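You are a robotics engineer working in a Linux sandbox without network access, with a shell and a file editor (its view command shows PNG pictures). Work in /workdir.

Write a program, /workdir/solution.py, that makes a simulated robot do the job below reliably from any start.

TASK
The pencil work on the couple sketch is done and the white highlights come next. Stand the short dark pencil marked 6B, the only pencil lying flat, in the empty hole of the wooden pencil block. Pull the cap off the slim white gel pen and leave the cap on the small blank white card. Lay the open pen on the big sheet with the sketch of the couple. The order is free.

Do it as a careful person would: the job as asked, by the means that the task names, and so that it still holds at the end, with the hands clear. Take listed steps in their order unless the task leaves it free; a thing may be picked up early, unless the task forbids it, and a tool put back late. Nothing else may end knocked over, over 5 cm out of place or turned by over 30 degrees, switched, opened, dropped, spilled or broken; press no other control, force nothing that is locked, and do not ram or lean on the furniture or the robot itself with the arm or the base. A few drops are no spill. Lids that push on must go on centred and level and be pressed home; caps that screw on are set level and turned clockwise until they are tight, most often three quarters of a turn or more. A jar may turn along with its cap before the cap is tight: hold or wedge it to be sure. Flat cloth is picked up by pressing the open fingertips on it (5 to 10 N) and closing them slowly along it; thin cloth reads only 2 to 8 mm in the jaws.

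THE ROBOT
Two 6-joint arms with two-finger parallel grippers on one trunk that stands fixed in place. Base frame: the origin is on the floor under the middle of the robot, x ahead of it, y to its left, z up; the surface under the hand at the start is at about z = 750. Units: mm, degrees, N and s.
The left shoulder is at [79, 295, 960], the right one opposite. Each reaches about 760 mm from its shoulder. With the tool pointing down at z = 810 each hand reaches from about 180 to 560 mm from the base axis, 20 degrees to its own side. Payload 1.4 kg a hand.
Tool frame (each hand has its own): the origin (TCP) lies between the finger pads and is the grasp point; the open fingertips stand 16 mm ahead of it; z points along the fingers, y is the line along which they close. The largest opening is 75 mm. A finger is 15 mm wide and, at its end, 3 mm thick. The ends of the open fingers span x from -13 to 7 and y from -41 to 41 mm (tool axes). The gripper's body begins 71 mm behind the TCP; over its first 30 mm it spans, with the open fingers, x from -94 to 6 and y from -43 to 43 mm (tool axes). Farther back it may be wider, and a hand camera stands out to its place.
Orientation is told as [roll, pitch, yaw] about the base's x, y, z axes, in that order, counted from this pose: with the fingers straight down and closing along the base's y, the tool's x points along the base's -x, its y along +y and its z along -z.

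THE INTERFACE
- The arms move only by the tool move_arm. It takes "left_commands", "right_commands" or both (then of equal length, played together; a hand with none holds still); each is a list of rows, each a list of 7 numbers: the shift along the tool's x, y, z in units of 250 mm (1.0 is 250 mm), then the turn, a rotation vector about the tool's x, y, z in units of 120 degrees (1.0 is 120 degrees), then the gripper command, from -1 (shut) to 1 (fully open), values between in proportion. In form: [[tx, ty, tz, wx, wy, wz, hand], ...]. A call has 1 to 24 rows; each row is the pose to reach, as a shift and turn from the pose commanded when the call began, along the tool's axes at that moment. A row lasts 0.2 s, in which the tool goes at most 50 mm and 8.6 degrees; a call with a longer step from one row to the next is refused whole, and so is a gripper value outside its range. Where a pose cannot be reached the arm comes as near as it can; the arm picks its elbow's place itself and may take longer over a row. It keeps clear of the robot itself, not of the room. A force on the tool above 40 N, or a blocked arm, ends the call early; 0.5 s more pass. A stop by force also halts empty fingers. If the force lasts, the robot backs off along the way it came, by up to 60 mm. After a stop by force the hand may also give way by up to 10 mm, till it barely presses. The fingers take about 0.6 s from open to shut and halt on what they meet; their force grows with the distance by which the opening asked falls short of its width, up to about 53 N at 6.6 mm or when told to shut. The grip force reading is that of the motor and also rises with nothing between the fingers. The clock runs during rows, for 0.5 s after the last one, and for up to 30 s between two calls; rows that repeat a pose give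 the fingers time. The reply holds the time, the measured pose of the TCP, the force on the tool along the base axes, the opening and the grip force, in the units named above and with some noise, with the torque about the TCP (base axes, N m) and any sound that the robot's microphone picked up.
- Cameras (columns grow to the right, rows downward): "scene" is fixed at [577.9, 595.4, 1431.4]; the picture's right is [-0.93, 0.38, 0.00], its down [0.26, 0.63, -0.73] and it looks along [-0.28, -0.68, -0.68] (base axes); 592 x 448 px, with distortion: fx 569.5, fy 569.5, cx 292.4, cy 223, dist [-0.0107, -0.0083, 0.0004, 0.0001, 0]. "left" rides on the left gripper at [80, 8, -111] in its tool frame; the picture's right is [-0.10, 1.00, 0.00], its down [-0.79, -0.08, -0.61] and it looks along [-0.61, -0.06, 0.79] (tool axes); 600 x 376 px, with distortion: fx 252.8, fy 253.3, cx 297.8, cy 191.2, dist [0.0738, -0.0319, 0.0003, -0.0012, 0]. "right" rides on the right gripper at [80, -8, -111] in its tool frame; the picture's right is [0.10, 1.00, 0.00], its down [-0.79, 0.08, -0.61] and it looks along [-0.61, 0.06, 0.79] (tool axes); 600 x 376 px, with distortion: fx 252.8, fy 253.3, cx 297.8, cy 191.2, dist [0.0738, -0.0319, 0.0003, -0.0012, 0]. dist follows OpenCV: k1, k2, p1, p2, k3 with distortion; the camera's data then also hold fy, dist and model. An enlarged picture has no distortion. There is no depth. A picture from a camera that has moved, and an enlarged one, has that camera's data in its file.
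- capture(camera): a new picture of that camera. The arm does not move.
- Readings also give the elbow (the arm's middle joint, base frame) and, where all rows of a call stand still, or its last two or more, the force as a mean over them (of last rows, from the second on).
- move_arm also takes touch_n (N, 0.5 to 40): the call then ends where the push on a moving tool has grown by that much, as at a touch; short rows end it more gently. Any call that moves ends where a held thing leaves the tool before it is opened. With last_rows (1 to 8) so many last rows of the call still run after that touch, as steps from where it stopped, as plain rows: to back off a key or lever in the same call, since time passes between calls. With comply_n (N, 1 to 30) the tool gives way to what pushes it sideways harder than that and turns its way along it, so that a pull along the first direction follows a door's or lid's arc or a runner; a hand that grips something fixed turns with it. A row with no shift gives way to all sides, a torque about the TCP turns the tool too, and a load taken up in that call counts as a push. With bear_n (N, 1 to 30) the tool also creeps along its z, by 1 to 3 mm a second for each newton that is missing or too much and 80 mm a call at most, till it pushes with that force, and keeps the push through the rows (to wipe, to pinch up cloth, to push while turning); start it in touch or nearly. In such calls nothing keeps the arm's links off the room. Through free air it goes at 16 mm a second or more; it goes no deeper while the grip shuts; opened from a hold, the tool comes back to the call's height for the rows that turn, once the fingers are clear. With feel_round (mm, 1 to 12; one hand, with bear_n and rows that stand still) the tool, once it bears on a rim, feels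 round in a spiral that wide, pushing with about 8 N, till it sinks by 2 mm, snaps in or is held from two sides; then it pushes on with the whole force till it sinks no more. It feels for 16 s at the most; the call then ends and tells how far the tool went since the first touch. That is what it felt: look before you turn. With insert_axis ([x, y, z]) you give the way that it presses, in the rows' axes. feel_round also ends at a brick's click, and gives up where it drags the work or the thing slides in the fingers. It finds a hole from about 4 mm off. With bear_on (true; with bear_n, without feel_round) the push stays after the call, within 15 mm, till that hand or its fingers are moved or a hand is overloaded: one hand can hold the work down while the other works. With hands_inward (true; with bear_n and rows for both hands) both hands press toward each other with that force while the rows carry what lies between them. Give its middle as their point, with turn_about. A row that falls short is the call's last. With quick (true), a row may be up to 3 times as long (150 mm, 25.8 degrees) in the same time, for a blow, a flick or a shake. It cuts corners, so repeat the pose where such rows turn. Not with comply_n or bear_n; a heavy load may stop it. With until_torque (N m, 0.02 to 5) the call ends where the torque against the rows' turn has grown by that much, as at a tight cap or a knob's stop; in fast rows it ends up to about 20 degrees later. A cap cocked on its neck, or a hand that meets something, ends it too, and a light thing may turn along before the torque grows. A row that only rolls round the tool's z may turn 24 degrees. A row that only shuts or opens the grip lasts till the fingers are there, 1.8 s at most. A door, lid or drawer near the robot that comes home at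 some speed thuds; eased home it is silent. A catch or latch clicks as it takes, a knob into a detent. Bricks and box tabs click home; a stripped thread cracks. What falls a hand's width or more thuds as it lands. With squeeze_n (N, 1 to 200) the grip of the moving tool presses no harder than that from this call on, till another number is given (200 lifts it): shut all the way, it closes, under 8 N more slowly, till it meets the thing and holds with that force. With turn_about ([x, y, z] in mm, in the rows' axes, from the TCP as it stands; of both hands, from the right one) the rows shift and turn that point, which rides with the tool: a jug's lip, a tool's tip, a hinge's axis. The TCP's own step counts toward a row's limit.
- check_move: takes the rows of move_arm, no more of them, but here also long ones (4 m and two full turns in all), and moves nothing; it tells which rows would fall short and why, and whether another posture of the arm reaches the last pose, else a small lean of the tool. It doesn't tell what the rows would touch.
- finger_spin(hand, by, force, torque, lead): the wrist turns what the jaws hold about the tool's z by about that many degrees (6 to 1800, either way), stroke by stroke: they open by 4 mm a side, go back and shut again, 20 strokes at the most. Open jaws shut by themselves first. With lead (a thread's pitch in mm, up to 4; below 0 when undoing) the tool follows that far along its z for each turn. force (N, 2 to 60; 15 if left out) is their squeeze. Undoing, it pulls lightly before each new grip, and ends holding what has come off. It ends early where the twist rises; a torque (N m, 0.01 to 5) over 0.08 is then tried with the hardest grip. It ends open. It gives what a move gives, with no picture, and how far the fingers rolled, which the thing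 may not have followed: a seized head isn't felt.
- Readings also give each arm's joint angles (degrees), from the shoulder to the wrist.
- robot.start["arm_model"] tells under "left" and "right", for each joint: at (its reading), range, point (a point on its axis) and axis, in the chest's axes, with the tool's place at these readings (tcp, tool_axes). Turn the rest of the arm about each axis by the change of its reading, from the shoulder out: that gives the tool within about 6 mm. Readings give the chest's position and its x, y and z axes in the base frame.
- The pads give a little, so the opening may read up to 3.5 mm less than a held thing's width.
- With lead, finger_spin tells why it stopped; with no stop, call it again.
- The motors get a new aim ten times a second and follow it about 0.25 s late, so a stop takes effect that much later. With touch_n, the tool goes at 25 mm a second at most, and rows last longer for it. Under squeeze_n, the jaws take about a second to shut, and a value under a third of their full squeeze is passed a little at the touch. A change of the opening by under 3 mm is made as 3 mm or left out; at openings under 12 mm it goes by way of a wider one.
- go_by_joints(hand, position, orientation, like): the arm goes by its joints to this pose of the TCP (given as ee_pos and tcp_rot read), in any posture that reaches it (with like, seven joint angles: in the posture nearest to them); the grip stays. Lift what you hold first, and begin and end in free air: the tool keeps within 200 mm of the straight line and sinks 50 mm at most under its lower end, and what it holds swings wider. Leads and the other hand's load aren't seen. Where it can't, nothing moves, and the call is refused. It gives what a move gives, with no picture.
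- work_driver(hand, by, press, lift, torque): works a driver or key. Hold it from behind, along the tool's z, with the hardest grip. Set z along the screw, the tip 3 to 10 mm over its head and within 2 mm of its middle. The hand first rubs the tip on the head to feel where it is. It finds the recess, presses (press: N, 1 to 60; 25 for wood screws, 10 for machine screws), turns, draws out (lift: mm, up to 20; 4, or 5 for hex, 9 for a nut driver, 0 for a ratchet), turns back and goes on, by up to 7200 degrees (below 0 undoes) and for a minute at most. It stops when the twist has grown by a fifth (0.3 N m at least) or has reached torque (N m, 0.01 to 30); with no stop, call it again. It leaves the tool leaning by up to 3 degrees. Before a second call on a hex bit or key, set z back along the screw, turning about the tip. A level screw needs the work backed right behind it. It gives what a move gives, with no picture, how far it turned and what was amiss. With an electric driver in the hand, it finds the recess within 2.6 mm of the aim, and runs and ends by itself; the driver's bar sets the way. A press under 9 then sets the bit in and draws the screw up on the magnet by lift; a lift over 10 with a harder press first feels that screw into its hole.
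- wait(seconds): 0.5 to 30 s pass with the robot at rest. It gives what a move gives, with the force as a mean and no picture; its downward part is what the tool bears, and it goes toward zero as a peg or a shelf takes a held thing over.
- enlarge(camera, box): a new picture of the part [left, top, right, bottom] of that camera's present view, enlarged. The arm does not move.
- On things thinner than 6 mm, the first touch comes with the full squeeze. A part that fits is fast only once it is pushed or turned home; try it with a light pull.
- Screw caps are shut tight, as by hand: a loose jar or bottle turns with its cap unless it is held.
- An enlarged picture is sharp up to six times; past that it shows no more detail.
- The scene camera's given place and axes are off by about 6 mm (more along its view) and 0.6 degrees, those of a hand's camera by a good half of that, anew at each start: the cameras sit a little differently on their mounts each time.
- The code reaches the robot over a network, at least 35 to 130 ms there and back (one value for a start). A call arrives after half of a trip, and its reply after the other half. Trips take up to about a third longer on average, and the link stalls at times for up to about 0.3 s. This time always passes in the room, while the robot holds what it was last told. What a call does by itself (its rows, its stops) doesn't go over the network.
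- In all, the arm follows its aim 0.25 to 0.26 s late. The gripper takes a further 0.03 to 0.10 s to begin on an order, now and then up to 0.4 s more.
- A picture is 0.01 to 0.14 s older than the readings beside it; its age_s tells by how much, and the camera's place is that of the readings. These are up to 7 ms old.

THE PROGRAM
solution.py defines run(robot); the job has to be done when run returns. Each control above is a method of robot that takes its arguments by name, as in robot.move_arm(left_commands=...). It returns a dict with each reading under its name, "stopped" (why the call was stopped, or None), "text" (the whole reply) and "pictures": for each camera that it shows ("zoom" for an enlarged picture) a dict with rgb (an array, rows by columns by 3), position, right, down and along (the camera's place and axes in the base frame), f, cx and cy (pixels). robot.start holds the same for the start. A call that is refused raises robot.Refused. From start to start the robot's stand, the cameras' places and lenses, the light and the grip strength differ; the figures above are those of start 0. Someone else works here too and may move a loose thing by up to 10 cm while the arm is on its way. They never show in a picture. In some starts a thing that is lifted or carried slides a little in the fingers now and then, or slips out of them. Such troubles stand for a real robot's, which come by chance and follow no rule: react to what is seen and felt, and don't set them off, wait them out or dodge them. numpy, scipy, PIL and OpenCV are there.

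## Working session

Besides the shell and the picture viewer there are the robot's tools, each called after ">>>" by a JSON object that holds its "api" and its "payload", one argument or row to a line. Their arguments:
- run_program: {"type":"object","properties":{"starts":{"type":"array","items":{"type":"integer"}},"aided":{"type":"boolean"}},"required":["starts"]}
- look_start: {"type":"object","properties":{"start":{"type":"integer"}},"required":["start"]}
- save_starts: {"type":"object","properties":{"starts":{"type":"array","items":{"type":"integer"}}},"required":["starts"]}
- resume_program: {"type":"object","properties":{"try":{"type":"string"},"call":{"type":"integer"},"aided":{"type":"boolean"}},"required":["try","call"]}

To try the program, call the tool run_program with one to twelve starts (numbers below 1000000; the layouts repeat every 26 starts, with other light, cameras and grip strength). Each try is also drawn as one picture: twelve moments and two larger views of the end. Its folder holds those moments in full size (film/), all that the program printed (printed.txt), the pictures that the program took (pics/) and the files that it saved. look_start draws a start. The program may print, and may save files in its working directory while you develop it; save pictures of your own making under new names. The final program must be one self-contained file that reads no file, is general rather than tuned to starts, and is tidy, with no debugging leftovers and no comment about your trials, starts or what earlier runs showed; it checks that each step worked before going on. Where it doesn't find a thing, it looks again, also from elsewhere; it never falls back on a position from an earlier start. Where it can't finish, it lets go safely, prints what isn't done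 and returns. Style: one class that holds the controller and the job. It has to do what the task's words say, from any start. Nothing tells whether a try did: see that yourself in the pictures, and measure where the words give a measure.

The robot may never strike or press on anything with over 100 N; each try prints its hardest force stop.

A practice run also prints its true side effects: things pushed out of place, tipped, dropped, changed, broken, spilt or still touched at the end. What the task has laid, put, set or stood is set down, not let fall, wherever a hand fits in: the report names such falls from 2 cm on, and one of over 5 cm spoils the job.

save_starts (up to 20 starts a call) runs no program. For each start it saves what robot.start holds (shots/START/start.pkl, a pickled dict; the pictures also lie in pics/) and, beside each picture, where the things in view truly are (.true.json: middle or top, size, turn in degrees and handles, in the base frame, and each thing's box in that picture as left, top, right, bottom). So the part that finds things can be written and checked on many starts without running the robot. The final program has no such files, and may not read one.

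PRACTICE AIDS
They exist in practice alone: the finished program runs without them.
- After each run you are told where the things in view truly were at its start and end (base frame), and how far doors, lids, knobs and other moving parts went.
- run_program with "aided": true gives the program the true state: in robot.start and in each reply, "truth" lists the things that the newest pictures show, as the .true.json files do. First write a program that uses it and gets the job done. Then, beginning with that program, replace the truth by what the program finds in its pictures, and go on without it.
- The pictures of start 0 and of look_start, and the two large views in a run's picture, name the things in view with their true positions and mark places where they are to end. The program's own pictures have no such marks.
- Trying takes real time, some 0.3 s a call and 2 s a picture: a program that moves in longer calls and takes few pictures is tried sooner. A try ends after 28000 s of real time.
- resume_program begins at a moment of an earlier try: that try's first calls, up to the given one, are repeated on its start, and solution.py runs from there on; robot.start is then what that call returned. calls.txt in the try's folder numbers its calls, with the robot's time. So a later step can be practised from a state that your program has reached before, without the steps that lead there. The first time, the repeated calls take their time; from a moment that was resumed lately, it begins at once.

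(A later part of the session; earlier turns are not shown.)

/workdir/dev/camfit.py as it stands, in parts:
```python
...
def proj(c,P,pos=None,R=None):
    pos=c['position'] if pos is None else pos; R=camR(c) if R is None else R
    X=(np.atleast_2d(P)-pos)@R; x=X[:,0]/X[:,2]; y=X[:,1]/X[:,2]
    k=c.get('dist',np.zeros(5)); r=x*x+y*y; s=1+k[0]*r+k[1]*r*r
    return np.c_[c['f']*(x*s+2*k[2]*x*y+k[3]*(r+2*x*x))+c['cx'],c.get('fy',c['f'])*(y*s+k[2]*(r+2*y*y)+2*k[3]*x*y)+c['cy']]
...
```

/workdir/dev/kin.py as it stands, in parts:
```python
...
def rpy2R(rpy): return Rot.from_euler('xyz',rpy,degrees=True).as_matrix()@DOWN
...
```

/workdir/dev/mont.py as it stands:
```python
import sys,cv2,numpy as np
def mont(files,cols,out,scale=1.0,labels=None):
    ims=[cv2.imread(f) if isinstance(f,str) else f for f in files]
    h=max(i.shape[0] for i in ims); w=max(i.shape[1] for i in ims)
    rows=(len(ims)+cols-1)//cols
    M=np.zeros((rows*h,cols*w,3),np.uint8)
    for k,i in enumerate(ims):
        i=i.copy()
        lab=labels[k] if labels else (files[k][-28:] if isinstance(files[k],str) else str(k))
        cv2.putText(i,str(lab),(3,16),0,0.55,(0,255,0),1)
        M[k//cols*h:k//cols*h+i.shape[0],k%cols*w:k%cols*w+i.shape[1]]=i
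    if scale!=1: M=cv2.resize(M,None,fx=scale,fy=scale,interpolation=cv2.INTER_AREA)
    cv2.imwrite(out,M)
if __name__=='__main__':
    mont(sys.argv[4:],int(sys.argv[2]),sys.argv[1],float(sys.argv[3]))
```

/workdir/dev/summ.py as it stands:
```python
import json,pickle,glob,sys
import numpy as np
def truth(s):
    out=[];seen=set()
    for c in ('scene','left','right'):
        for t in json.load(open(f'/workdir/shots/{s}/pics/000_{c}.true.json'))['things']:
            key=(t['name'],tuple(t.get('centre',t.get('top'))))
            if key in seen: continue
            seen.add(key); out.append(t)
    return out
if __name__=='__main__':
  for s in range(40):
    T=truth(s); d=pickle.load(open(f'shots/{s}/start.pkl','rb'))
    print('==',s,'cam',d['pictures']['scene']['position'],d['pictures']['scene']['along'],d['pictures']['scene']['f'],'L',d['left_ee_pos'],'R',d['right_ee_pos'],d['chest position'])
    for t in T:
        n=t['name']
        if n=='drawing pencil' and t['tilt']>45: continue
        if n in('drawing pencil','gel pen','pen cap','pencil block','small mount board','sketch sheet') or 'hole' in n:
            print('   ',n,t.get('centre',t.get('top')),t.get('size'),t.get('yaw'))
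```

```bash
cd /workdir/dev; cat > /tmp/a.py <<'E'
import sys; sys.path.insert(0,'/workdir/dev')
from camfit import *
from mont import mont
L=pickle.load(open('/workdir/runs/003_start0/log.pkl','rb'))
g=[e for e in L if e[0]=='go'][2]
print([l for l in g[5]['text'].split('\n') if not l.startswith(('left_','right_','t:','chest'))],[k for k in g[5] if not k.startswith(('left_','right_'))])
ims=[]
C=[e for e in L if e[0]=='cap' and e[2]=='left']
for e in (C[6],C[-2],C[-1]):
    c=list(e[4]['pictures'].values())[0]; rd=e[5]; p=np.array(rd['left_ee_pos']); R=rpy2R(rd['left_tcp_rot']); o=rd['left_opening']/2
    im=c['rgb'][...,::-1].copy()
    parts=[[(x,s*(o+y),z) for xs,w,z in(((-9,7),3,16),((-85,7),26,-60),((-85,7),26,-71)) for x in xs for y in(0,w)] for s in(-1,1)]+[[(x,y,z) for x in(-94,6) for y in(-45,45) for z in(-66,-130)]]
    for P in parts:
        u=proj({k:v for k,v in c.items()},p+np.array(P)@R.T); cv2.polylines(im,[cv2.convexHull(u.astype(np.int32))],True,(0,0,255))
    ims.append(im)
mont(ims,3,'/tmp/m.png')
E
python3 /tmp/a.py
```

```text
['left hand out of reach, approached as far as the arm can: row 3 (row 3: joint 4 at its end (1 is at the shoulder); short by 18.0 mm and 3.0 degrees)', "left joints allow a turn about the tool's z of: [130.0, -100.0]"] ['stopped', 'text', 't', 'left hand out of reach, approached as far as the arm can', "left joints allow a turn about the tool's z of", 'chest position', 'chest axes', 'truth']
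```

View /tmp/m.png

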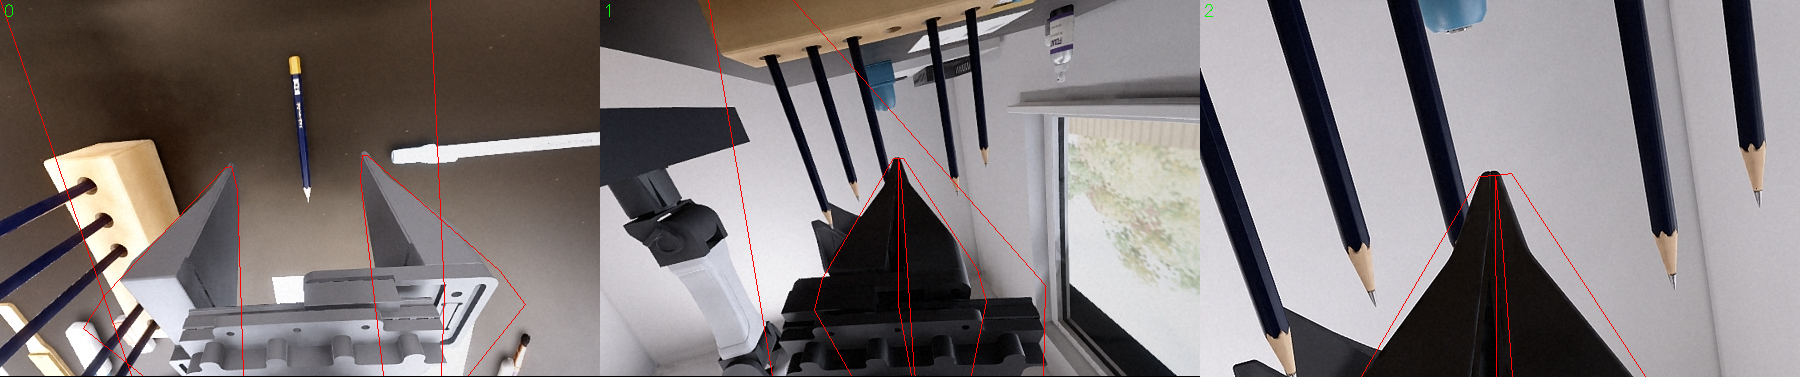

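```bash
mkdir -p /workdir/dev/parts; cd /workdir/dev/parts; cat > a_head.py <<'E'
"""Stand the loose pencil in its block, uncap the gel pen, and put pen and cap in their places.

The arms' readings are some millimetres and degrees off. Every hand picture therefore refines a
model of those errors against the card, the sheet and the block, and all moves are planned in
that model. Lengths are in mm, angles in radians unless a name or a docstring says degrees.
"""
from itertools import product
from types import SimpleNamespace as Record

import cv2
import numpy as np
from scipy.ndimage import map_coordinates
from scipy.spatial.transform import Rotation
import os, pickle, time  # dbg

SIDES = ("left", "right")
OTHER = {"left": "right", "right": "left"}
JOINTS = [0, 1, 3, 4, 5, 6]
UP = np.array([0.0, 0.0, 1.0])
FINGERS_DOWN = np.diag([-1.0, 1.0, -1.0])
TABLE = 750.0
PINCH = np.array([0.0, 0.0, 11.5])  # where the fingers hold a thing taken off the table

BOXES = {"card": (148.0, 105.0, 1.5), "sheet": (297.0, 210.0, 0.2), "block": (180.0, 50.0, 50.0)}
HOLES = np.arange(-70.0, 71.0, 28.0)  # along the block, from its middle
HOLE_DEPTH = 42.0
STANDING_HEIGHT = 185.0  # of the pencils in the block, over the table
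RODS = {"pencil": (116.0, 3.6), "capped pen": (154.5, 5.0), "pen": (150.0, 4.8), "cap": (45.0, 5.8)}

# Spread of an arm's errors: joint zeros, joint sag, base shift, base tilt, camera shift and turn.
ERROR_SPREAD = np.concatenate([
    np.radians([0.7, 1.2, 1.2, 3.0, 2.0, 3.5]), np.radians([0.01, 0.1, 0.1, 0.5, 0.5, 0.5]),
    [10.0, 8.0, 6.0], np.radians([0.5, 1.0]), [3.0, 2.5, 3.5], np.radians([0.4, 0.4, 0.4])])
PLAY = np.concatenate([[0.8, 0.8, 0.8], np.radians([0.3, 0.3, 0.3])])  # anew in each picture
SLOT = {"left": np.arange(23), "right": np.arange(23, 46), "card": np.arange(46, 49),
        "sheet": np.arange(49, 52), "block": np.arange(52, 55)}


def turn(vector):
    return Rotation.from_rotvec(vector).as_matrix()


def turn_vector(matrix):
    return Rotation.from_matrix(matrix).as_rotvec()


def length(vectors):
    return np.linalg.norm(vectors, axis=-1)


def unit(vectors):
    return vectors / np.maximum(length(vectors), 1e-9)[..., None]


def heading(angle):
    return np.stack([np.cos(angle), np.sin(angle), np.zeros_like(angle, dtype=float)], axis=-1)


def bearing(vectors):
    return np.arctan2(vectors[..., 1], vectors[..., 0])


def attitude(facing, lean):
    """Tool axes with the fingers leaning from straight down toward `facing` by `lean` degrees."""
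    return turn(bearing(facing) * UP) @ turn([0.0, -np.radians(lean), 0.0]) @ FINGERS_DOWN


def segment_distance(points, a, b):
    share = np.clip((points - a) @ (b - a) / ((b - a) @ (b - a)), 0.0, 1.0)
    return length(points - a - share[..., None] * (b - a))


def box_distance(points, low, high):
    beyond = np.maximum(np.array(low) - points, points - np.array(high))
    return length(np.maximum(beyond, 0.0)) + np.minimum(beyond.max(axis=-1), 0.0)


def sample(image, pixels):
    return map_coordinates(image, [pixels[..., 1], pixels[..., 0]], order=1, mode="nearest")


def robust_fit(residuals, prior, start=None, width=1.0, weight=1.0, rounds=4):
    """Gauss-Newton fit with Cauchy weights and a zero-mean prior given as an information matrix.

    Returns the solution, the information that the data add, and the cost.
    """
    x = np.zeros(len(prior)) if start is None else start.copy()
    steps = 1e-3 / np.sqrt(np.diag(prior))
    for _ in range(rounds):
        r = residuals(x)
        slope = np.array([(residuals(x + d) - r) / s for d, s in zip(np.diag(steps), steps)])
        weighted = slope * weight / (1.0 + (r / width) ** 2)
        gained = weighted @ slope.T
        x -= np.linalg.solve(gained + prior, weighted @ r + prior @ x)
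    cost = np.sum(weight * width ** 2 * np.log1p((residuals(x) / width) ** 2)) + x @ prior @ x
    return x, gained, cost


class Job:
    """The controller of both arms and the job that they do."""

    def __init__(self, robot):
        self.robot = robot
        self.reply = robot.start
        self.state = np.zeros(55)
        self.spread = np.diag(np.concatenate([ERROR_SPREAD, ERROR_SPREAD, np.ones(9)]) ** 2)
        self.mapped = set()  # the boxes whose place in the state is known
        self.rods = {}  # where pencil, pen and cap were last seen
        self.held = dict.fromkeys(SIDES)
        self.done = set()
        self.random = np.random.default_rng(0)
        self.arms = {}
        for side in SIDES:
            self.set_up_arm(side)
        self.log = open('log.txt', 'w') if not getattr(robot, 'mock', 0) else None  # dbg
        self.shots = []  # dbg

    def note(self, *a):  # dbg
        with np.printoptions(precision=1, suppress=True, linewidth=200):  # dbg
            print('%.0f #%d' % (self.reply['t'], len(self.shots)), *['%.2f' % x if isinstance(x, (float, np.floating)) else x for x in a], file=self.log, flush=True)  # dbg
  # dbg
    # ---------------------------------------------------------------- arm model

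    def set_up_arm(self, side):
        model, picture = self.reply["arm_model"][side], self.reply["pictures"][side]
        chest, axes = np.array(self.reply["chest position"]), np.array(self.reply["chest axes"])
        place, tool = self.read_pose(side)
        grey = picture["rgb"][-70:-30, 220:400].reshape(-1, 3).mean(axis=0)  # the gripper's body
        arm = self.arms[side] = Record(
            zero=np.radians(model["at"])[JOINTS], limits=np.radians(model["range"])[JOINTS].T,
            points=np.array(model["point"])[JOINTS] @ axes + chest,
            axes=unit(np.array(model["axis"])[JOINTS] @ axes),
            tcp=np.array(model["tcp"]) @ axes + chest,
            tool=turn(turn_vector((np.array(model["tool_axes"]) @ axes).T)),
            eye=tool.T @ (picture["position"] - place), gaze=tool.T @ self.read_axes(picture),
            lens=self.read_lens(picture), balance=(grey.mean() / grey) ** 0.8,
            grip=self.opening(side))
        arm.aim = self.joints(side)

    def read_pose(self, side):
        angles = Rotation.from_euler("xyz", self.reply[side + "_tcp_rot"], degrees=True)
        return np.array(self.reply[side + "_ee_pos"]), angles.as_matrix() @ FINGERS_DOWN

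    def opening(self, side):
        return float(self.reply[side + "_opening"])

    def joints(self, side):
        """The present joint angles, refined by the tool's pose, which reads more finely."""
        coarse = np.radians(self.reply[side + "_joint angles"])[JOINTS]
        return self.converge(side, *self.read_pose(side), coarse, self.nominal)[0]

    def nominal(self, side, q):
        """Tool place, tool axes, joint points and joint axes as the motors have them."""
        arm = self.arms[side]
        shift = np.zeros(q.shape[:-1] + (3,))
        axes = np.broadcast_to(np.eye(3), q.shape[:-1] + (3, 3))
        points, spins = [], []
        for i, (point, spin) in enumerate(zip(arm.points, arm.axes)):
            points.append(axes @ point + shift)
            spins.append(axes @ spin)
            axes = axes @ turn((q[..., i, None] - arm.zero[i]) * spin)
            shift = points[-1] - axes @ point
        return axes @ arm.tcp + shift, axes @ arm.tool, np.stack(points, -2), np.stack(spins, -2)

    def actual(self, side, q, errors=None):
        """The same with the arm's errors, as far as they are known."""
        errors = self.state[SLOT[side]] if errors is None else errors
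        place, _, points, spins = self.nominal(side, q)
        hand = 0.4 * place + 0.6 * points[..., 5, :]
        lever = -np.cross(spins, hand[..., None, :] - points)[..., 2] / 100.0
        place, tool, points, spins = self.nominal(side, q + errors[:6] + errors[6:12] * lever)
        tilt, base = turn([errors[15], errors[16], 0.0]), self.arms[side].points[0]
        shift = base - tilt @ base + errors[12:15]
        return place @ tilt.T + shift, tilt @ tool, points @ tilt.T + shift, spins @ tilt.T

    def pose(self, side):
        """Where the pinch is now, and the tool's axes."""
        place, tool = self.actual(side, self.joints(side))[:2]
        return place + tool @ PINCH, tool

    def converge(self, side, place, tool, q, model):
        low, high = self.arms[side].limits
        for _ in range(25):
            at, axes, points, spins = model(side, q)
            miss = np.concatenate([place - at, 200.0 * turn_vector(tool @ axes.T)])
            if length(miss) < 0.02:
                break
            slope = np.hstack([np.cross(spins, at - points), 200.0 * spins])
            step = np.linalg.solve(slope @ slope.T + 20.0 * np.eye(6), slope @ miss)
            q = np.clip(q + step * min(1.0, 0.5 / np.abs(step).max()), low - 0.05, high + 0.05)
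        return q, length(miss)

    def solve(self, side, pinch, tool, seed=None, margin=3.0):
        """Joint angles that bring the pinch to a pose, `margin` degrees off their ends, or None."""
        seed = np.radians([25.0, 30.0, 100.0, 30.0, 90.0, 0.0]) if seed is None else seed
        q, miss = self.converge(side, pinch - tool @ PINCH, tool, seed, self.actual)
        return q if miss < 0.5 and self.leeway(side, q) >= margin else None

    def leeway(self, side, q):
        """Degrees to the nearest joint end, stretched elbow or folded wrist."""
        low, high = self.arms[side].limits
        return np.degrees(min(*(q - low), *(high - q), q[2] - 0.45, q[4] - 0.25, 2.9 - q[4]))

    def arm_distance(self, side, q, opening, points):
        """Distance of points from the fingers, the gripper, its camera and the arm's links."""
        place, tool, joints, _ = self.actual(side, q)
        local = (points - place) @ tool
        x, y, back = local[..., 0], np.abs(local[..., 1]) - opening / 2, 16.0 - local[..., 2]
        camera = self.arms[side].eye - 15.0 * self.arms[side].gaze[:, 2]
        parts = [np.max([-back, back - 87.0, x - 7.0, 0.7 * (-9.0 - back - x), -y,
                         0.96 * (y - 3.0 - 0.28 * back)], axis=0),
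                 box_distance(local, (-94.0, -50.0, -105.0), (6.0, 50.0, -66.0)),
                 segment_distance(local, np.array([-44.0, 0.0, -120.0]), camera) - 10.0,
                 length(local - camera) - 18.0,
                 segment_distance(points, joints[5], joints[4]) - 38.0]
        parts += [segment_distance(points, joints[i], joints[i + 1]) - 48.0 for i in (1, 2, 3)]
        return np.min(parts, axis=0)

    def arm_balls(self, side, q, opening):
        """Centres and radii of balls that stand for the hand, the forearm and what is held."""
        place, tool, joints, _ = self.actual(side, q)
        balls = [(*(self.arms[side].eye - 15.0 * self.arms[side].gaze[:, 2]), 18.0),
                 (50.0, 0.0, -120.0, 12.0)]
        for back, way in product((0.0, 25.0, 50.0, 78.0), (-1.0, 1.0)):
            y = way * (opening / 2 + 3.0 + 0.28 * back)
            balls += [(x, y, 16.0 - back, 0.0) for x in (7.0, -back / 2, -9.0 - back)]
        balls += product((-86.0, -58.0, -30.0, -2.0), (-42.0, -14.0, 14.0, 42.0), (-74.0, -97.0), [8.0])
        if self.held[side]:
            rod = self.held[side]
            size, radius = RODS[rod.kind]
            balls += [(*(PINCH + rod.centre + s * size * rod.axis), radius)
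                      for s in np.linspace(-0.5, 0.5, 7)]
        balls = np.array(balls)
        links = [joints[5], joints[4], *np.linspace(joints[3], joints[2], 5)]
        return (np.vstack([place + balls[:, :3] @ tool.T, links]),
                np.concatenate([balls[:, 3], [38.0, 40.0], np.full(5, 48.0)]))

E
cat > c_vision.py <<'E'
    # ---------------------------------------------------------------- cameras

    @staticmethod
    def read_axes(picture):
        return turn(turn_vector(np.array([picture["right"], picture["down"], picture["along"]]).T))

    @staticmethod
    def read_lens(picture):
        return Record(focal=np.array([picture["f"], picture.get("fy", picture["f"])]),
                      centre=np.array([picture["cx"], picture["cy"]]),
                      dist=np.array(picture.get("dist", np.zeros(5)), float),
                      size=np.array(picture["rgb"].shape[1::-1]))

    def camera(self, side, q, errors=None):
        """Place and axes of a hand's camera."""
        errors = self.state[SLOT[side]] if errors is None else errors
        place, tool = self.actual(side, q, errors)[:2]
        arm = self.arms[side]
        return place + tool @ (arm.eye + errors[17:20]), tool @ turn(errors[20:23]) @ arm.gaze

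    def develop(self, camera, picture):
        """A picture as a view: its camera's pose, its brightness and its warmth (red over blue)."""
        view = Record(camera=camera, lens=self.read_lens(picture),
                      eye=np.array(picture["position"], float), axes=self.read_axes(picture),
                      q={side: self.joints(side) for side in SIDES},
                      openings={side: self.opening(side) for side in SIDES})
        rgb = cv2.GaussianBlur(np.asarray(picture["rgb"], np.float32), (0, 0), 0.7)
        if camera in SIDES:
            view.eye, view.axes = self.camera(camera, view.q[camera])
            clipped = np.clip((rgb.min(axis=2, keepdims=True) - 235.0) / 15.0, 0.0, 1.0)
            rgb = rgb * self.arms[camera].balance ** (1.0 - clipped)
        view.light = rgb[..., 0]
        view.warmth = np.log((rgb[..., 0] + 6.0) / (rgb[..., 2] + 6.0))
        view.rgb = picture["rgb"]  # dbg
        if self.log: cv2.imwrite('v%03d_%s.png' % (len(self.shots) + 1, camera[0]), picture["rgb"][..., ::-1])  # dbg
        self.shots.append((camera, {k: v for k, v in picture.items() if k != 'rgb'}, {k: v for k, v in self.reply.items() if k not in ('pictures', 'text')}, self.state.copy(), self.spread.copy(), set(self.mapped), pickle.dumps((self.rods, self.held))))  # dbg
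        return view

    def look(self, camera):
        view = self.develop(camera, self.robot.capture(camera=camera)["pictures"][camera])
        if camera in SIDES:
            self.register(view)
        return view

    def zoom(self, view, points, border):
        """An enlarged view of points with `border` mm round them. The camera must not have moved."""
        pixels, size = self.project(view, points), view.lens.size
        border = border * view.lens.focal[0] / length(points - view.eye).min()
        span = size * np.clip(((np.ptp(pixels, axis=0) + 2 * border) / size).max(), 1 / 6, 1.0)
        low = np.clip((pixels.min(axis=0) + pixels.max(axis=0) - span) / 2, 0, size - span)
        reply = self.robot.enlarge(camera=view.camera, box=[int(v) for v in (*low, *(low + span))])
        close = self.develop(view.camera, reply["pictures"]["zoom"])
        close.eye, close.axes = view.eye, view.axes
        return close

    @staticmethod
    def project(view, points):
        local = (points - view.eye) @ view.axes
        flat = local[..., :2] / np.maximum(local[..., 2:], 1e-3)
        k1, k2, p1, p2 = view.lens.dist[:4]
        r2 = np.minimum(np.sum(flat ** 2, axis=-1, keepdims=True), 2.5)
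        skew = np.clip(flat, -2.0, 2.0) @ np.array([[p2], [p1]])
        bent = flat * (1.0 + k1 * r2 + k2 * r2 ** 2 + 2.0 * skew) + r2 * np.array([p2, p1])
        return bent * view.lens.focal + view.lens.centre

    @staticmethod
    def rays(view, pixels):
        flat = (np.asarray(pixels, float) - view.lens.centre) / view.lens.focal
        straight = cv2.undistortPoints(flat.reshape(-1, 1, 2), np.eye(3), view.lens.dist)
        return unit(straight.reshape(flat.shape) @ view.axes.T[:2] + view.axes[:, 2])

    def on_level(self, view, pixels, height):
        rays = self.rays(view, pixels)
        return view.eye + rays * (height - view.eye[2]) / np.minimum(rays[..., 2:], -0.02)

    def in_frame(self, view, points, border=3.0):
        pixels = self.project(view, points)
        return np.all((pixels > border) & (pixels < view.lens.size - 1 - border), axis=-1)

    def visible(self, view, points, margin=4.0):
        """Which points are in the picture and behind neither arm."""
        seen = self.in_frame(view, points)
        sight = points - view.eye
        for side in SIDES:
            if side == view.camera:
                shares = np.minimum(np.arange(45.0, 170.0, 5.0) / length(sight)[:, None], 1.0)
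            else:
                shares = np.linspace(0.05, 1.0, 40)[None]
            way = view.eye + shares[..., None] * sight[:, None]
            seen &= self.arm_distance(side, view.q[side], view.openings[side], way).min(axis=1) > margin
        return seen

    @staticmethod
    def blobs(mask, smallest):
        """The pixels of each connected patch of a mask."""
        count, labels, stats, _ = cv2.connectedComponentsWithStats(mask.astype(np.uint8))
        for label in range(1, count):
            left, top, width, height, area = stats[label]
            if area >= smallest:
                rows, columns = np.nonzero(labels[top:top + height, left:left + width] == label)
                yield np.column_stack([columns + left, rows + top])

    # ---------------------------------------------------------------- card, sheet and block

    def box_frame(self, name, place=None):
        x, y, yaw = self.state[SLOT[name]] if place is None else place
        return np.array([x, y, TABLE]), turn(yaw * UP)

    def box_mask(self, view, name, border):
        """The pixels that a mapped box covers."""
        mask = np.zeros(view.light.shape, np.uint8)
        if name in self.mapped:
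            origin, axes = self.box_frame(name)
            size = np.array(BOXES[name]) + (2 * border, 2 * border, 0.0)
            shares = np.linspace(-0.5, 0.5, 15)
            points = origin + (np.array(list(product(shares, shares, (0, 1)))) * size) @ axes.T
            points = points[self.in_frame(view, points, -2.0 * view.lens.focal[0])]
            if len(points) > 2:
                cv2.fillConvexPoly(mask, cv2.convexHull(np.int32(self.project(view, points).round())), 1)
        return mask > 0

    @staticmethod
    def outline(name, eye):
        """Points on a box's silhouette seen from `eye`, and their edges' directions, in its frame."""
        half = np.array(BOXES[name]) / 2
        eye = eye - half[2] * UP
        rounded = half - (0.8 if name == "block" else 0.0)
        points, ways = [], []
        for along, a, b in ((0, 1, 2), (1, 0, 2), (2, 0, 1)):
            for sign_a, sign_b in product((-1, 1), repeat=2):
                if (sign_a * eye[a] > half[a]) != (sign_b * eye[b] > half[b]):
                    middle = rounded * (sign_a * np.eye(3)[a] + sign_b * np.eye(3)[b]) + half[2] * UP
                    for step in np.arange(6.0 - half[along], half[along] - 5.0, 5.0):
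                        points.append(middle + step * np.eye(3)[along])
                        ways.append(np.eye(3)[along])
        return np.array(points), np.array(ways)

    @staticmethod
    def find_edges(view, name, pixels, normals, reach):
        """The step from the box's colour down to the dark table along each normal."""
        offsets = np.arange(-reach - 2.0, reach + 2.1, 0.5)
        lines = pixels[:, None] + normals[:, None] * offsets[:, None]
        light, warmth = sample(view.light, lines), sample(view.warmth, lines)[:, :-8]
        drop = light[:, 2:-6] - light[:, 6:-2]
        coloured = warmth > 0.14 if name == "block" else np.abs(warmth) < 0.17
        valid = coloured & (drop > 20.0) & (light[:, :-8] > 1.4 * light[:, 8:])
        score = valid * drop * (1.0 - 0.6 * np.abs(offsets[4:-4]) / reach)
        rows, best = np.arange(len(pixels)), score.argmax(axis=1)
        near = np.clip(best[:, None] + np.arange(-3, 4), 0, drop.shape[1] - 1)
        weights = drop[rows[:, None], near]
        weights = np.maximum(weights - 0.6 * weights.max(axis=1, keepdims=True), 1e-6)
        offset = np.sum(weights * offsets[4:-4][near], axis=1) / weights.sum(axis=1)
        return pixels + normals * offset[:, None], score[rows, best] > 0

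    def trace(self, view, name, place):
        """Fit a box to the edges near `place`. Gives its edge points, or None if it isn't there."""
        origin, axes = self.box_frame(name, place)
        prior = np.diag(np.array([25.0, 25.0, 6.0, 0.03, 0.03, 0.2]) ** -2.0)
        shift = np.zeros(6)

        def placed(local, shift):
            return origin + shift[:3] + local @ (turn(shift[3:]) @ axes).T

        for reach in (24.0, 14.0, 8.0, 4.0, 3.0):
            eye = (view.eye - origin - shift[:3]) @ turn(shift[3:]) @ axes
            local, ways = self.outline(name, eye)
            if reach in (24.0, 8.0, 3.0) or len(seen) != len(local):
                seen = self.visible(view, placed(local, shift)) if len(local) else np.zeros(0, bool)
            if seen.sum() < 20:
                return None
            local, ways = local[seen], ways[seen]
            pixels = self.project(view, placed(local, shift))
            normals = unit(self.project(view, placed(local + ways, shift)) - pixels)[:, ::-1] * (1, -1)
            core = 0.98 * local + 0.01 * BOXES[name][2] * UP
            normals *= np.sign(np.sum(normals * (pixels - self.project(view, placed(core, shift))), 1))[:, None]
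            edges, found = self.find_edges(view, name, pixels, normals, reach)
            if found.sum() < 15:
                return None

            def misses(shift):
                return np.sum((self.project(view, placed(local, shift)) - edges) * normals, axis=1)

            shift = robust_fit(misses, prior, shift, reach / 5, found * 4.0 / reach ** 2, 3)[0]
        good = found & (np.abs(misses(shift)) < 1.5)
        crosswise = np.sort(ways[good].sum(axis=0))[-2]
        if good.mean() < 0.55 or crosswise < 4 or abs(shift[2]) > 28 or length(shift[3:5]) > 0.17:
            return None
        return Record(local=local[good], edges=edges[good], normals=normals[good],
                      place=np.asarray(place) + shift[[0, 1, 5]], share=good.sum() / len(seen))

    def discover(self, view, name):
        """Search the whole picture for a box."""
        long, short, height = BOXES[name]
        coloured = view.warmth > 0.16 if name == "block" else np.abs(view.warmth) < 0.14
        guesses, best = [], None
        for level in (200.0, 165.0, 130.0):
            mask = (coloured & (view.light > level)).astype(np.uint8)
            for pixels in self.blobs(cv2.morphologyEx(mask, cv2.MORPH_OPEN, np.ones((5, 5))), 500):
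                points = self.on_level(view, pixels[::3], TABLE + 0.7 * height)
                centre, (a, b), degrees = cv2.minAreaRect(np.float32(points[:, :2]))
                guess = np.array([*centre, np.radians(degrees + (90 if b > a else 0))])
                fits = 0.65 * long < max(a, b) < 1.3 * long + height and \
                    0.6 * short < min(a, b) < 1.3 * short + 1.5 * height
                if fits and all(length(guess[:2] - other[:2]) > 4 for other in guesses):
                    guesses.append(guess)
        for guess in guesses:
            found = self.trace(view, name, guess)
            if found and found.share > (best.share if best else 0.62):
                best = found
        return best

    def register(self, view):
        """Refine the arm's errors, the boxes' places and the view's pose by the boxes in view."""
        traces = {}
        for name in BOXES:
            found = self.trace(view, name, self.state[SLOT[name]]) if name in self.mapped else None
            found = found or self.discover(view, name)
            if found:
                turns = round((found.place[2] - self.state[SLOT[name]][2]) / np.pi)
                found.place[2] -= turns * np.pi
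                found.local = found.local @ turn(turns * np.pi * UP)
                traces[name] = found
        if not traces:
            self.note('reg', view.camera, 'nothing')  # dbg
            return
        new = set(traces) - self.mapped
        best = self.adjust(view, traces, new)
        if best.cost > 40.0:
            for name in set(traces) - new:
                if traces[name].share > 0.4:
                    other = self.adjust(view, traces, new | {name})
                else:
                    other = self.adjust(view, {n: t for n, t in traces.items() if n != name}, new)
                self.note('  moved?', name, best.cost, other.cost)  # dbg
                other.cost += 25.0
                best = min(best, other, key=lambda fit: fit.cost)
        self.note('reg', view.camera, {n: round(float(t.share), 2) for n, t in traces.items()}, 'cost', best.cost, 'd', self.actual(view.camera, view.q[view.camera], best.state[SLOT[view.camera]])[0] - self.actual(view.camera, view.q[view.camera])[0])  # dbg
        if best.cost < 90.0:
            self.state, self.spread, view.eye, view.axes = best.state, best.spread, best.eye, best.axes
            self.mapped |= new

    def adjust(self, view, traces, moved):
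        """One filter update from a view's edge points, with the places of `moved` boxes left free."""
        side, state, spread = view.camera, self.state.copy(), self.spread.copy()
        for name in traces:
            slot = SLOT[name]
            spread[slot, slot] += np.array([0.2, 0.2, 0.001]) ** 2
            if name in moved:
                state[slot] = traces[name].place
                spread[slot, :] = spread[:, slot] = 0.0
                spread[slot, slot] = np.array([60.0, 60.0, 0.5]) ** 2
        used = np.concatenate([SLOT[name] for name in (side, *traces)])
        before = np.diag(np.concatenate([np.zeros(len(used)), PLAY ** 2]))
        before[:-6, :-6] = spread[np.ix_(used, used)]
        prior = np.linalg.inv(before)

        def apply(change):
            trial = state.copy()
            trial[used] += change[:-6]
            eye, axes = self.camera(side, view.q[side], trial[SLOT[side]])
            return Record(state=trial, spread=spread, cost=0.0, lens=view.lens,
                          eye=eye + change[-6:-3], axes=turn(change[-3:]) @ axes)

        def misses(change):
            trial, parts = apply(change), []
            for name, found in traces.items():
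                origin, axes = self.box_frame(name, trial.state[SLOT[name]])
                pixels = self.project(trial, origin + found.local @ axes.T)
                parts.append(np.sum((pixels - found.edges) * found.normals, axis=1))
            return np.concatenate(parts)

        if not traces:
            return apply(np.zeros(len(prior)))
        change, gained, cost = robust_fit(misses, prior, None, 8.0, 0.4, 2)
        change, gained, cost = robust_fit(misses, prior, change, 1.5, 0.4, 2)
        gain = spread[:, used] @ prior[:-6, :-6]
        narrowed = (before - np.linalg.inv(prior + gained))[:-6, :-6]
        result = apply(change)
        result.state, result.cost = state + gain @ change[:-6], cost
        result.spread = spread - gain @ (narrowed + narrowed.T) @ gain.T / 2
        return result

E
cat > ../build.py <<'E'
import glob,sys
src=''.join(open(f).read() for f in sorted(glob.glob('/workdir/dev/parts/*.py')))
open('/workdir/dev/sol.py','w').write(src)
if len(sys.argv)>1:
    if sys.argv[1]=='final': src=''.join(l for l in src.splitlines(True) if not l.rstrip().endswith('# dbg'))
    open('/workdir/solution.py','w').write(src)
E
cd ..; python3 build.py; cat > t_reg.py <<'E'
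import sol,pickle,sys,time,numpy as np
from sol import *
np.set_printoptions(precision=1,suppress=True,linewidth=170)
F=pickle.load(open('/tmp/fits.pkl','rb'))
for run,s,off in(('004_start0',0,[0,0,0]),('004_start16',16,[0,-100,0]),('004_start19',19,[-50,-50,0])):
    st=pickle.load(open(f'/workdir/shots/{s}/start.pkl','rb'))
    j=Job(Record(start=st,mock=1)); notes=[]; j.note=lambda *a:notes.append(a)
    for h in SIDES: j.register(j.develop(h,st['pictures'][h]))
    print(j.mapped); out={'left':[],'right':[]}; t=time.time()
    for e in pickle.load(open(f'/workdir/runs/{run}/log.pkl','rb')):
        if e[0]!='cap': continue
        _,tag,h,box,r,rd=e; j.reply=rd; v=j.develop(h,r['pictures'][h]); j.register(v)
        n=notes[-1]
        out[h].append('%d:%.0f/%.1f'%(len(n[2]),n[4],length(n[6])) if len(n)>3 else '-')
    for h in out: print(h,' '.join(out[h]))
    print([n for n in notes if n[0]!='reg'],time.time()-t)
    print([j.state[SLOT[n]]*[1,1,57.3]-[*off[:2],0] for n in BOXES], *[np.degrees(j.state[SLOT[h]][:6]) for h in SIDES],*[j.state[SLOT[h]][17:20] for h in SIDES])
E
python3 t_reg.py
```

```text
{'block', 'card'}
left 2:3/3.4 2:4/1.4 3:5/2.1 2:3/0.4 2:3/0.4 2:5/0.6 2:5/0.5 3:3/0.2 3:5/1.3 3:2/0.3 2:2/0.3 2:4/0.2 2:3/0.1 3:3/0.1 3:2/0.2 2:2/0.1 2:2/0.1 2:4/0.1 2:2/0.1 2:2/0.1 2:4/0.1 3:3/0.1 3:3/0.2 3:2/0.0 2:2/0.0 2:2/0.0
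right 2:8/6.3 3:3/0.3 3:6/1.2 3:5/0.4 2:5/1.6 2:3/0.1 2:6/0.6 3:5/0.4 3:3/0.1 3:3/1.3 3:4/0.7 1:1/0.2 3:6/0.5 2:2/0.3 2:1/0.2 3:3/0.8 3:5/0.3 2:2/0.1 2:1/0.1 3:4/0.2 2:4/0.3 2:4/0.1 2:3/0.0 2:4/0.3 1:1/0.1 3:2/0.3
[] 7.879025220870972
[array([396.9, 377.1, -90.5]), array([628.5, 102.1,  -0.5]), array([ 411.9, -102.9,   -0.6])] [ 0.2  0.3  0.5 -4.2 -1.3 -1.1] [-0.2 -0.   0.4  1.2  0.2 -1.7] [-0.6  0.3 -5.1] [-5.1 -2.6  4.4]
{'block'}
left 2:4/3.2 2:7/4.4 3:4/0.7 3:5/0.4 2:2/0.1 2:3/1.1 2:5/0.8 3:3/0.8 2:7/2.1 3:2/0.2 2:2/0.2 2:2/0.1 3:46/0.1 3:27/0.1 3:2/0.1 2:2/0.0 2:3/0.1 2:4/0.2 2:2/0.1 2:2/0.2 3:3/0.1 3:5/0.3 2:3/0.2 2:1/0.0 2:4/0.2 2:3/0.2
right 3:7/1.3 3:6/0.2 3:7/0.2 2:5/2.5 3:6/1.3 2:4/1.8 3:5/0.8 3:3/0.9 2:5/0.7 3:4/1.0 3:3/1.3 2:6/0.6 2:3/0.9 2:4/0.2 2:4/0.2 3:4/0.2 2:3/0.4 3:2/0.1 2:1/0.4 2:2/0.1 3:2/0.1 3:3/0.4 2:3/0.2 2:3/0.0 2:4/0.1 2:1/0.1
[('  moved?', 'sheet', np.float64(846.5553678665974), np.float64(846.1257872391313)), ('  moved?', 'block', np.float64(846.5553678665974), np.float64(846.1923175789043)), ('  moved?', 'card', np.float64(846.5553678665974), np.float64(20.73979378738879)), ('  moved?', 'sheet', np.float64(692.1329229675625), np.float64(691.9477389041018)), ('  moved?', 'block', np.float64(692.1329229675625), np.float64(691.4632692040365)), ('  moved?', 'card', np.float64(692.1329229675625), np.float64(1.982705848245697))] 8.244109153747559
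[array([388.4, 374.3,  89.7]), array([620.8, 100.8,  -0.3]), array([ 405.2, -104.9,   -0.3])] [-0.3  0.3  0.6  1.8 -2.1  6.7] [ 0.   0.   1.  -1.8  0.6  1. ] [ 5.6 -0.2 -4.2] [-0.5  1.7 -3.7]
{'sheet', 'block', 'card'}
left 2:2/1.3 2:2/0.5 3:3/0.7 2:2/0.4 2:2/0.3 2:4/0.6 2:5/0.2 3:3/0.2 2:2/0.3 3:2/0.0 2:3/0.3 2:1/0.1 2:2/0.1 2:2/0.2 3:2/0.2 2:2/0.0 2:2/0.1 2:3/0.1 2:3/0.2 2:2/0.1 2:2/0.1 3:2/0.1 3:5/0.4 2:2/0.1 2:1/0.0 2:3/0.1
right 2:5/1.8 2:5/2.5 3:4/0.4 3:5/0.9 3:4/0.2 3:3/1.2 2:4/0.2 2:5/0.5 3:5/0.6 2:2/0.8 3:3/0.6 2:5/0.3 2:3/0.4 2:5/0.2 2:3/0.2 2:1/0.1 2:1/0.1 2:2/0.1 2:1/0.1 2:3/0.1 3:1/0.0 3:3/0.3 2:5/0.2 2:3/0.2 2:2/0.1 3:4/0.2
[] 7.5382561683654785
[array([390.9, 382.2,  90. ]), array([625.4, 109.9,   0.1]), array([411. , -97.3,   0. ])] [ 0.   0.2  0.1 -0.2  0.4  0.3] [ 0.  -0.2  0.7 -1.4 -0.8  4. ] [-1.  -0.5 -1. ] [-3.  -0.9  4.5]
```

```bash
cd /workdir/dev; python3 - <<'E'
p='parts/c_vision.py'; s=open(p).read()
s=s.replace("""                      place=np.asarray(place) + shift[[0, 1, 5]], share=good.sum() / len(seen))""",
"""                      place=np.asarray(place) + shift[[0, 1, 5]],
                      share=good.sum() / len(seen), match=good.mean())""")
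s=s.replace("""                if fits and all(length(guess[:2] - other[:2]) > 4 for other in guesses):""",
"""                taken = any(self.box_gap(other, points.mean(axis=0)) < 0 for other in self.mapped - {name})
                if fits and not taken and all(length(guess[:2] - other[:2]) > 4 for other in guesses):""")
s=s.replace("""            if found and found.share > (best.share if best else 0.62):""",
"""            least = best.share if best else 0.8 if name == "card" else 0.6
            if found and found.share > least and found.match > (0.65 if name == "block" else 0.8):""")
s=s.replace("""    def box_mask(self""","""    def box_gap(self, name, points):
        \"\"\"Distance of points from a box's footprint, below zero inside it.\"\"\"
        origin, axes = self.box_frame(name)
        half = np.array(BOXES[name][:2]) / 2
        return box_distance(((points - origin) @ axes)[..., :2], -half, half)

    def box_mask(self""")
s=s.replace("""        for name in traces:
            slot = SLOT[name]
            spread[slot, slot] +=""","""        spread[SLOT[side], SLOT[side]] += (0.03 * ERROR_SPREAD) ** 2
        for name in traces:
            slot = SLOT[name]
            spread[slot, slot] +=""")
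open(p,'w').write(s)
E
cat > parts/d_rods.py <<'E'
    # ---------------------------------------------------------------- pencil, pen and cap
    # A rod's axis points to the pencil's point, the pen's nib or the cap's closed end.

    @staticmethod
    def rod_points(rod, count=7):
        return rod.centre + np.linspace(-0.5, 0.5, count)[:, None] * RODS[rod.kind][0] * rod.axis

    def pencils_in(self, view):
        """Pencils on the table: a yellow end with a navy shaft of the right length behind it."""
        size, radius = RODS["pencil"]
        yellow = (view.warmth > 0.72) & (view.light > 105.0) & ~self.box_mask(view, "block", 1.0)
        navy = (view.warmth < -0.14).astype(np.float32)
        ways = heading(np.radians(np.arange(360.0)))
        for pixels in self.blobs(yellow, 5):
            points = self.on_level(view, pixels, TABLE + radius)
            end = points.mean(axis=0)
            if not 1.5 < np.sqrt(points.var(axis=0).sum()) < 8.0:
                continue
            shafts = end + ways[:, None] * np.arange(8.0, 92.0, 2.0)[:, None]
            match = sample(navy, self.project(view, shafts)).mean(axis=1)
            axis = unit((match * (ways @ ways[match.argmax()] > 0.99)) ** 4 @ ways)
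            rod = Record(kind="pencil", centre=end + (size / 2 - 5.0) * axis, axis=axis)
            around = np.vstack([self.rod_points(rod) + way * 13.0 * np.cross(UP, axis) for way in (-1, 1)])
            point = sample(view.light, self.project(view, end + np.arange(92.0, 112.0)[:, None] * axis))
            if match.max() > 0.5 and point.max() > 90.0 and sample(navy, self.project(view, around)).mean() < 0.3:
                yield rod

    def white_rods_in(self, view):
        """Pens and caps on the bare table, told apart by their length and their widths."""
        white = (np.abs(view.warmth + 0.04) < 0.17) & (view.light > 160.0)
        white &= ~self.box_mask(view, "card", 2.0) & ~self.box_mask(view, "sheet", 2.0)
        white = cv2.morphologyEx(white.astype(np.uint8), cv2.MORPH_OPEN, np.ones((2, 2)))
        for pixels in self.blobs(white, 40):
            points = self.on_level(view, pixels, TABLE + 5.5)
            middle = points.mean(axis=0)
            axis = np.linalg.eigh(np.cov(points.T))[1][:, -1]
            along, across = (points - middle) @ axis, (points - middle) @ np.cross(UP, axis)
            if not 25.0 < np.ptp(along) < 200.0 or np.ptp(across) > 40.0:
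                continue
            sight = (middle - view.eye) / (view.eye[2] - middle[2])
            bins = ((along - along.min()) / np.ptp(along) * 11.999).astype(int)
            widths = np.array([across[bins == i].std() if np.any(bins == i) else 0.0 for i in range(12)])
            widths *= np.sqrt(12.0) / np.hypot(1.0, sight @ np.cross(UP, axis))
            ends = middle + np.array([[along.min()], [along.max()]]) * axis
            overhang = np.abs((ends - view.eye) @ axis) / (view.eye[2] - middle[2]) * widths[[0, -1]] * 0.4
            ends += (overhang * (1, -1))[:, None] * axis
            size = length(ends[1] - ends[0])
            if abs(size - 152.0) < 10.0 and 7.5 < np.median(widths) < 12.5:
                bare = widths[[0, -1]].min() < 0.72 * np.median(widths)
                kind = "pen" if bare else "capped pen"
                forward = widths[0] - widths[-1] if bare else widths[-3:].sum() - widths[:3].sum()
                if widths[[0, -1]].max() < 0.8 * np.median(widths):
                    continue
            elif 33.0 < size < 51.0 and 10.0 < np.sort(widths)[-3] < 16.5:
                kind, forward = "cap", widths[-4:].sum() - widths[:4].sum()
            else:
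                continue
            axis = axis * (1.0 if forward > 0 else -1.0)
            centre = ends[int(forward > 0)] - RODS[kind][0] / 2 * axis if kind == "cap" else ends.mean(axis=0)
            if self.visible(view, ends + np.array([[-0.03], [0.03]]) * (ends[1] - ends[0]), 1.0).all():
                self.note('  white', kind, centre, np.degrees(bearing(axis)), 'size', size, widths)  # dbg
                yield Record(kind=kind, centre=centre, axis=axis)

    def rod_in(self, view, kind, within=400.0):
        """The rod of a kind in a view that lies nearest to where it last was, or None."""
        found = self.pencils_in(view) if kind == "pencil" else self.white_rods_in(view)
        last = self.rods[kind].centre if kind in self.rods else np.array([330.0, 0.0, TABLE])
        found = [rod for rod in found if rod.kind == kind and length((rod.centre - last)[:2]) < within]
        return min(found, key=lambda rod: length(rod.centre - last), default=None)

E
python3 build.py; cat > t_rod.py <<'E'
import sol,pickle,sys,time,numpy as np
from sol import *
from summ import truth
np.set_printoptions(precision=0,suppress=True,linewidth=170)
def rep(j,v,off):
    o=''
    for r in list(j.pencils_in(v))+list(j.white_rods_in(v)):
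        T={'pencil':([330,50,753],0),'capped pen':([350,197.8,755],-90)}.get(r.kind,([0,0,0],0))
        e=length((r.centre-off-T[0])[:2]); a=(np.degrees(bearing(r.axis))-T[1]+180)%360-180
        o+=r.kind[0]+'%.0f'%e if e<45 and abs(a)<15 else f' !!{r.kind}{(r.centre-off)[:2]}{a:.0f} '
    return o
out=[]
for s in range(40):
    st=pickle.load(open(f'/workdir/shots/{s}/start.pkl','rb'))
    off=np.array([t for t in truth(s) if t['name']=='pencil block'][0]['centre'])-[410,-100,775]
    j=Job(Record(start=st,mock=1)); j.note=lambda *a:0; o=f'{s}:'
    for h in SIDES+('scene',):
        v=j.develop(h,st['pictures'][h])
        if h in SIDES: j.register(v)
        o+=rep(j,v,off)+'|'
    for n,T in(('card',[390,380]),('sheet',[625,108]),('block',[410,-100])):
        if n in j.mapped: o+=n[0].upper()+'%.0f'%length(j.state[SLOT[n]][:2]-off[:2]-T)
    out.append(o)
print('  '.join(out))
for run,s,off in(('004_start16',16,[0,-100,0]),('004_start19',19,[-50,-50,0])):
    st=pickle.load(open(f'/workdir/shots/{s}/start.pkl','rb'))
    j=Job(Record(start=st,mock=1)); notes=[]; j.note=lambda *a:notes.append(a); out=[]
    for e in pickle.load(open(f'/workdir/runs/{run}/log.pkl','rb')):
        if e[0]!='cap': continue
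        _,tag,h,box,r,rd=e; j.reply=rd; v=j.develop(h,r['pictures'][h]); j.register(v); out.append(rep(j,v,np.array(off)))
    print('|'.join(out)); print([n for n in notes if 'moved' in n[0]]); print(np.array([n[5] for n in notes if 'white' in n[0]]))
E
python3 t_rod.py
```

```text
0:p13c12 !!cap[ 634. -253.]157 |p2c8|p4|C9B3  1:c1|p3c3|p15|C8S10B7  2:p5c5 !!cap[623. 252.]1 |p3c1|p6c11|B5  3:p9 !!pencil[ 575. -229.]-56  !!pencil[ 619. -283.]117 c8|p4c2|p6c5|C6B7  4:|p2c6|p16c14|S14B8  5:p7c9|p10c10|p28c21|C10B7  6:p20c18 !!cap[ 645. -237.]155 |p6c9|p6c6|C9S4B4  7:p6 !!pencil[ 582. -223.]-41 c5 !!cap[ 616. -238.]-18 |p4c3|p9c8|C7B7  8:p14c11|p10|p7c8|C19B23  9:p6c6|p7c4| !!cap[775. 797.]178 |C4B9  10:c7|||C4S3B7  11:p10c3 !!cap[ 601. -265.]154 |p1c12|p6c11|C12B8  12:p12c13 !!cap[ 634. -250.]154 |p11 !!cap[ 533. -320.]179  !!cap[608. 264.]-9 |p4c4|C12S8B8  13:p9c8 !!cap[ 618. -245.]-22  !!cap[ 718. -418.]-18 |p4 !!cap[663. -18.]178  !!cap[610. 252.]-11 ||C14S13B6  14:p1c2|p4c1|p4c0|C5B3  15:c5 !!cap[839. 684.]-144 |||S14B9  16:p18c13 !!cap[ 559. -287.]-43 ||p16c13|B3  17: !!pencil[ 585. -200.]-44 c7|p9c8|p14|C4S10B12  18:p8c13|p8 !!cap[425. 304.]38 |p25c22|C34B8  19:p4c3 !!cap[ 607. -250.]-19 |p5c5|p2|C4S7B7  20:p12c13|p10|p14c14|C11B7  21:p22c16|p13|p26|C16B14  22:p2c6 !!cap[ 612. -262.]-28 |p4|p13c9|C3B2  23:p4 !!pencil[ 591. -205.]-52 c7 !!cap[ 548. -326.]162 |p6c8|p19c20|B2  24:p6c8| !!cap[624. 275.]9 |p5c6|C16B11  25:p15c10||p8c8|C7B21  26:c16|p9c10|p6c8|C14S11B5  27:c1|p2c4|p4c5|C8S10B5  28:p10c9 !!cap[ 610. -264.]159 ||c8|C9B9  29:p4c3 !!cap[ 598. -265.]-21 |c6|p15c13|C9B5  30:p3c7 !!cap[ 627. -235.]-13 ||p11c13|C9S9B9  31:p5c5|p13c8|p10c8|C9B7  32:p16c12 !!cap[ 642. -245.]161 |p6c9|p7c6|C5B6  33:p5 !!pencil[ 569. -208.]-58 c4||p16|C2S3B3  34:p10c8 !!cap[ 643. -223.]-10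 |p3c12|p7c7|C22B12  35:p6c6|p5c4|p7c7|C4B5  36:p5c4 !!cap[ 619. -250.]169 |p3c7|p8c6|C5S6B5  37:p5c1 !!cap[ 602. -257.]-34 |p6c4|p7c6|C16B17  38:c20|p15c16|p12c7|C17S13B11  39:c3|p3|p10c9|C2S7B7
 !!pencil[ 717. -185.]-69 |p15| !!pencil[ 545. -257.]-96 |p15c17|p17|||| !!cap[ 849. 1256.]-149 |p16||p17|p17||p16c15 !!cap[ 605. -269.]-32 |p18|c16|p18|c16|||p17c15 !!cap[ 604. -263.]-36 |c15|p18|||p8c4|p8c3|p7c3|p7|c2||p6c2|p7|p7||c5|||c4|| !!pencil[ 574. -232.]-35 |c5| !!cap[ 594. -262.]-33 |p6 !!cap[ 566. -169.]-60 ||c5|p6c6 !!cap[638. 251.]-173 |||c5|
[('  moved?', 'sheet', np.float64(846.3450890840454), np.float64(845.8044934289853)), ('  moved?', 'block', np.float64(846.3450890840454), np.float64(845.9470179361089)), ('  moved?', 'card', np.float64(846.3450890840454), np.float64(20.911150654506887)), ('  moved?', 'sheet', np.float64(691.9960591290696), np.float64(691.8420687454532)), ('  moved?', 'block', np.float64(691.9960591290696), np.float64(691.2997211578124)), ('  moved?', 'card', np.float64(691.9960591290696), np.float64(1.833695794760597))]
[153.  47. 154.  35. 153. 154. 154.  45. 154. 147. 147. 146. 147. 148. 153. 153. 153.  44.  46. 154. 154.  39. 151.]
|||p3c2|p1|| !!pencil[ 802. -142.]-58 | !!pencil[ 617. -371.]-62 ||p1c2||p0|p1|c2|p2 !!pencil[ 629. -279.]141 c2|p1||p1|| !!cap[641. 255.]178 |||p2 !!pencil[ 569. -214.]-56 c3 !!cap[ 624. -248.]-31  !!cap[758. 804.]34 |c2|p2| !!cap[1127.  336.]9  !!pen[1321.  279.]4 |p3|p4|p4|c8|p4c6|p3c9|c8|c7|c9||c3|c5|c4|c4||c4|||||c4 !!pen[ 727. 1085.]-119 |c4| !!cap[657.   0.]1 | !!pencil[ 932. -103.]-22 |c4|p4 !!pencil[ 591. -207.]-50 c5
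[]
[152. 154. 154. 154.  46. 154.  45.  41. 154.  45. 147. 149. 151. 146. 146. 146. 145. 155. 151. 155. 152. 155. 154. 145. 154.  39. 153. 153.]
```

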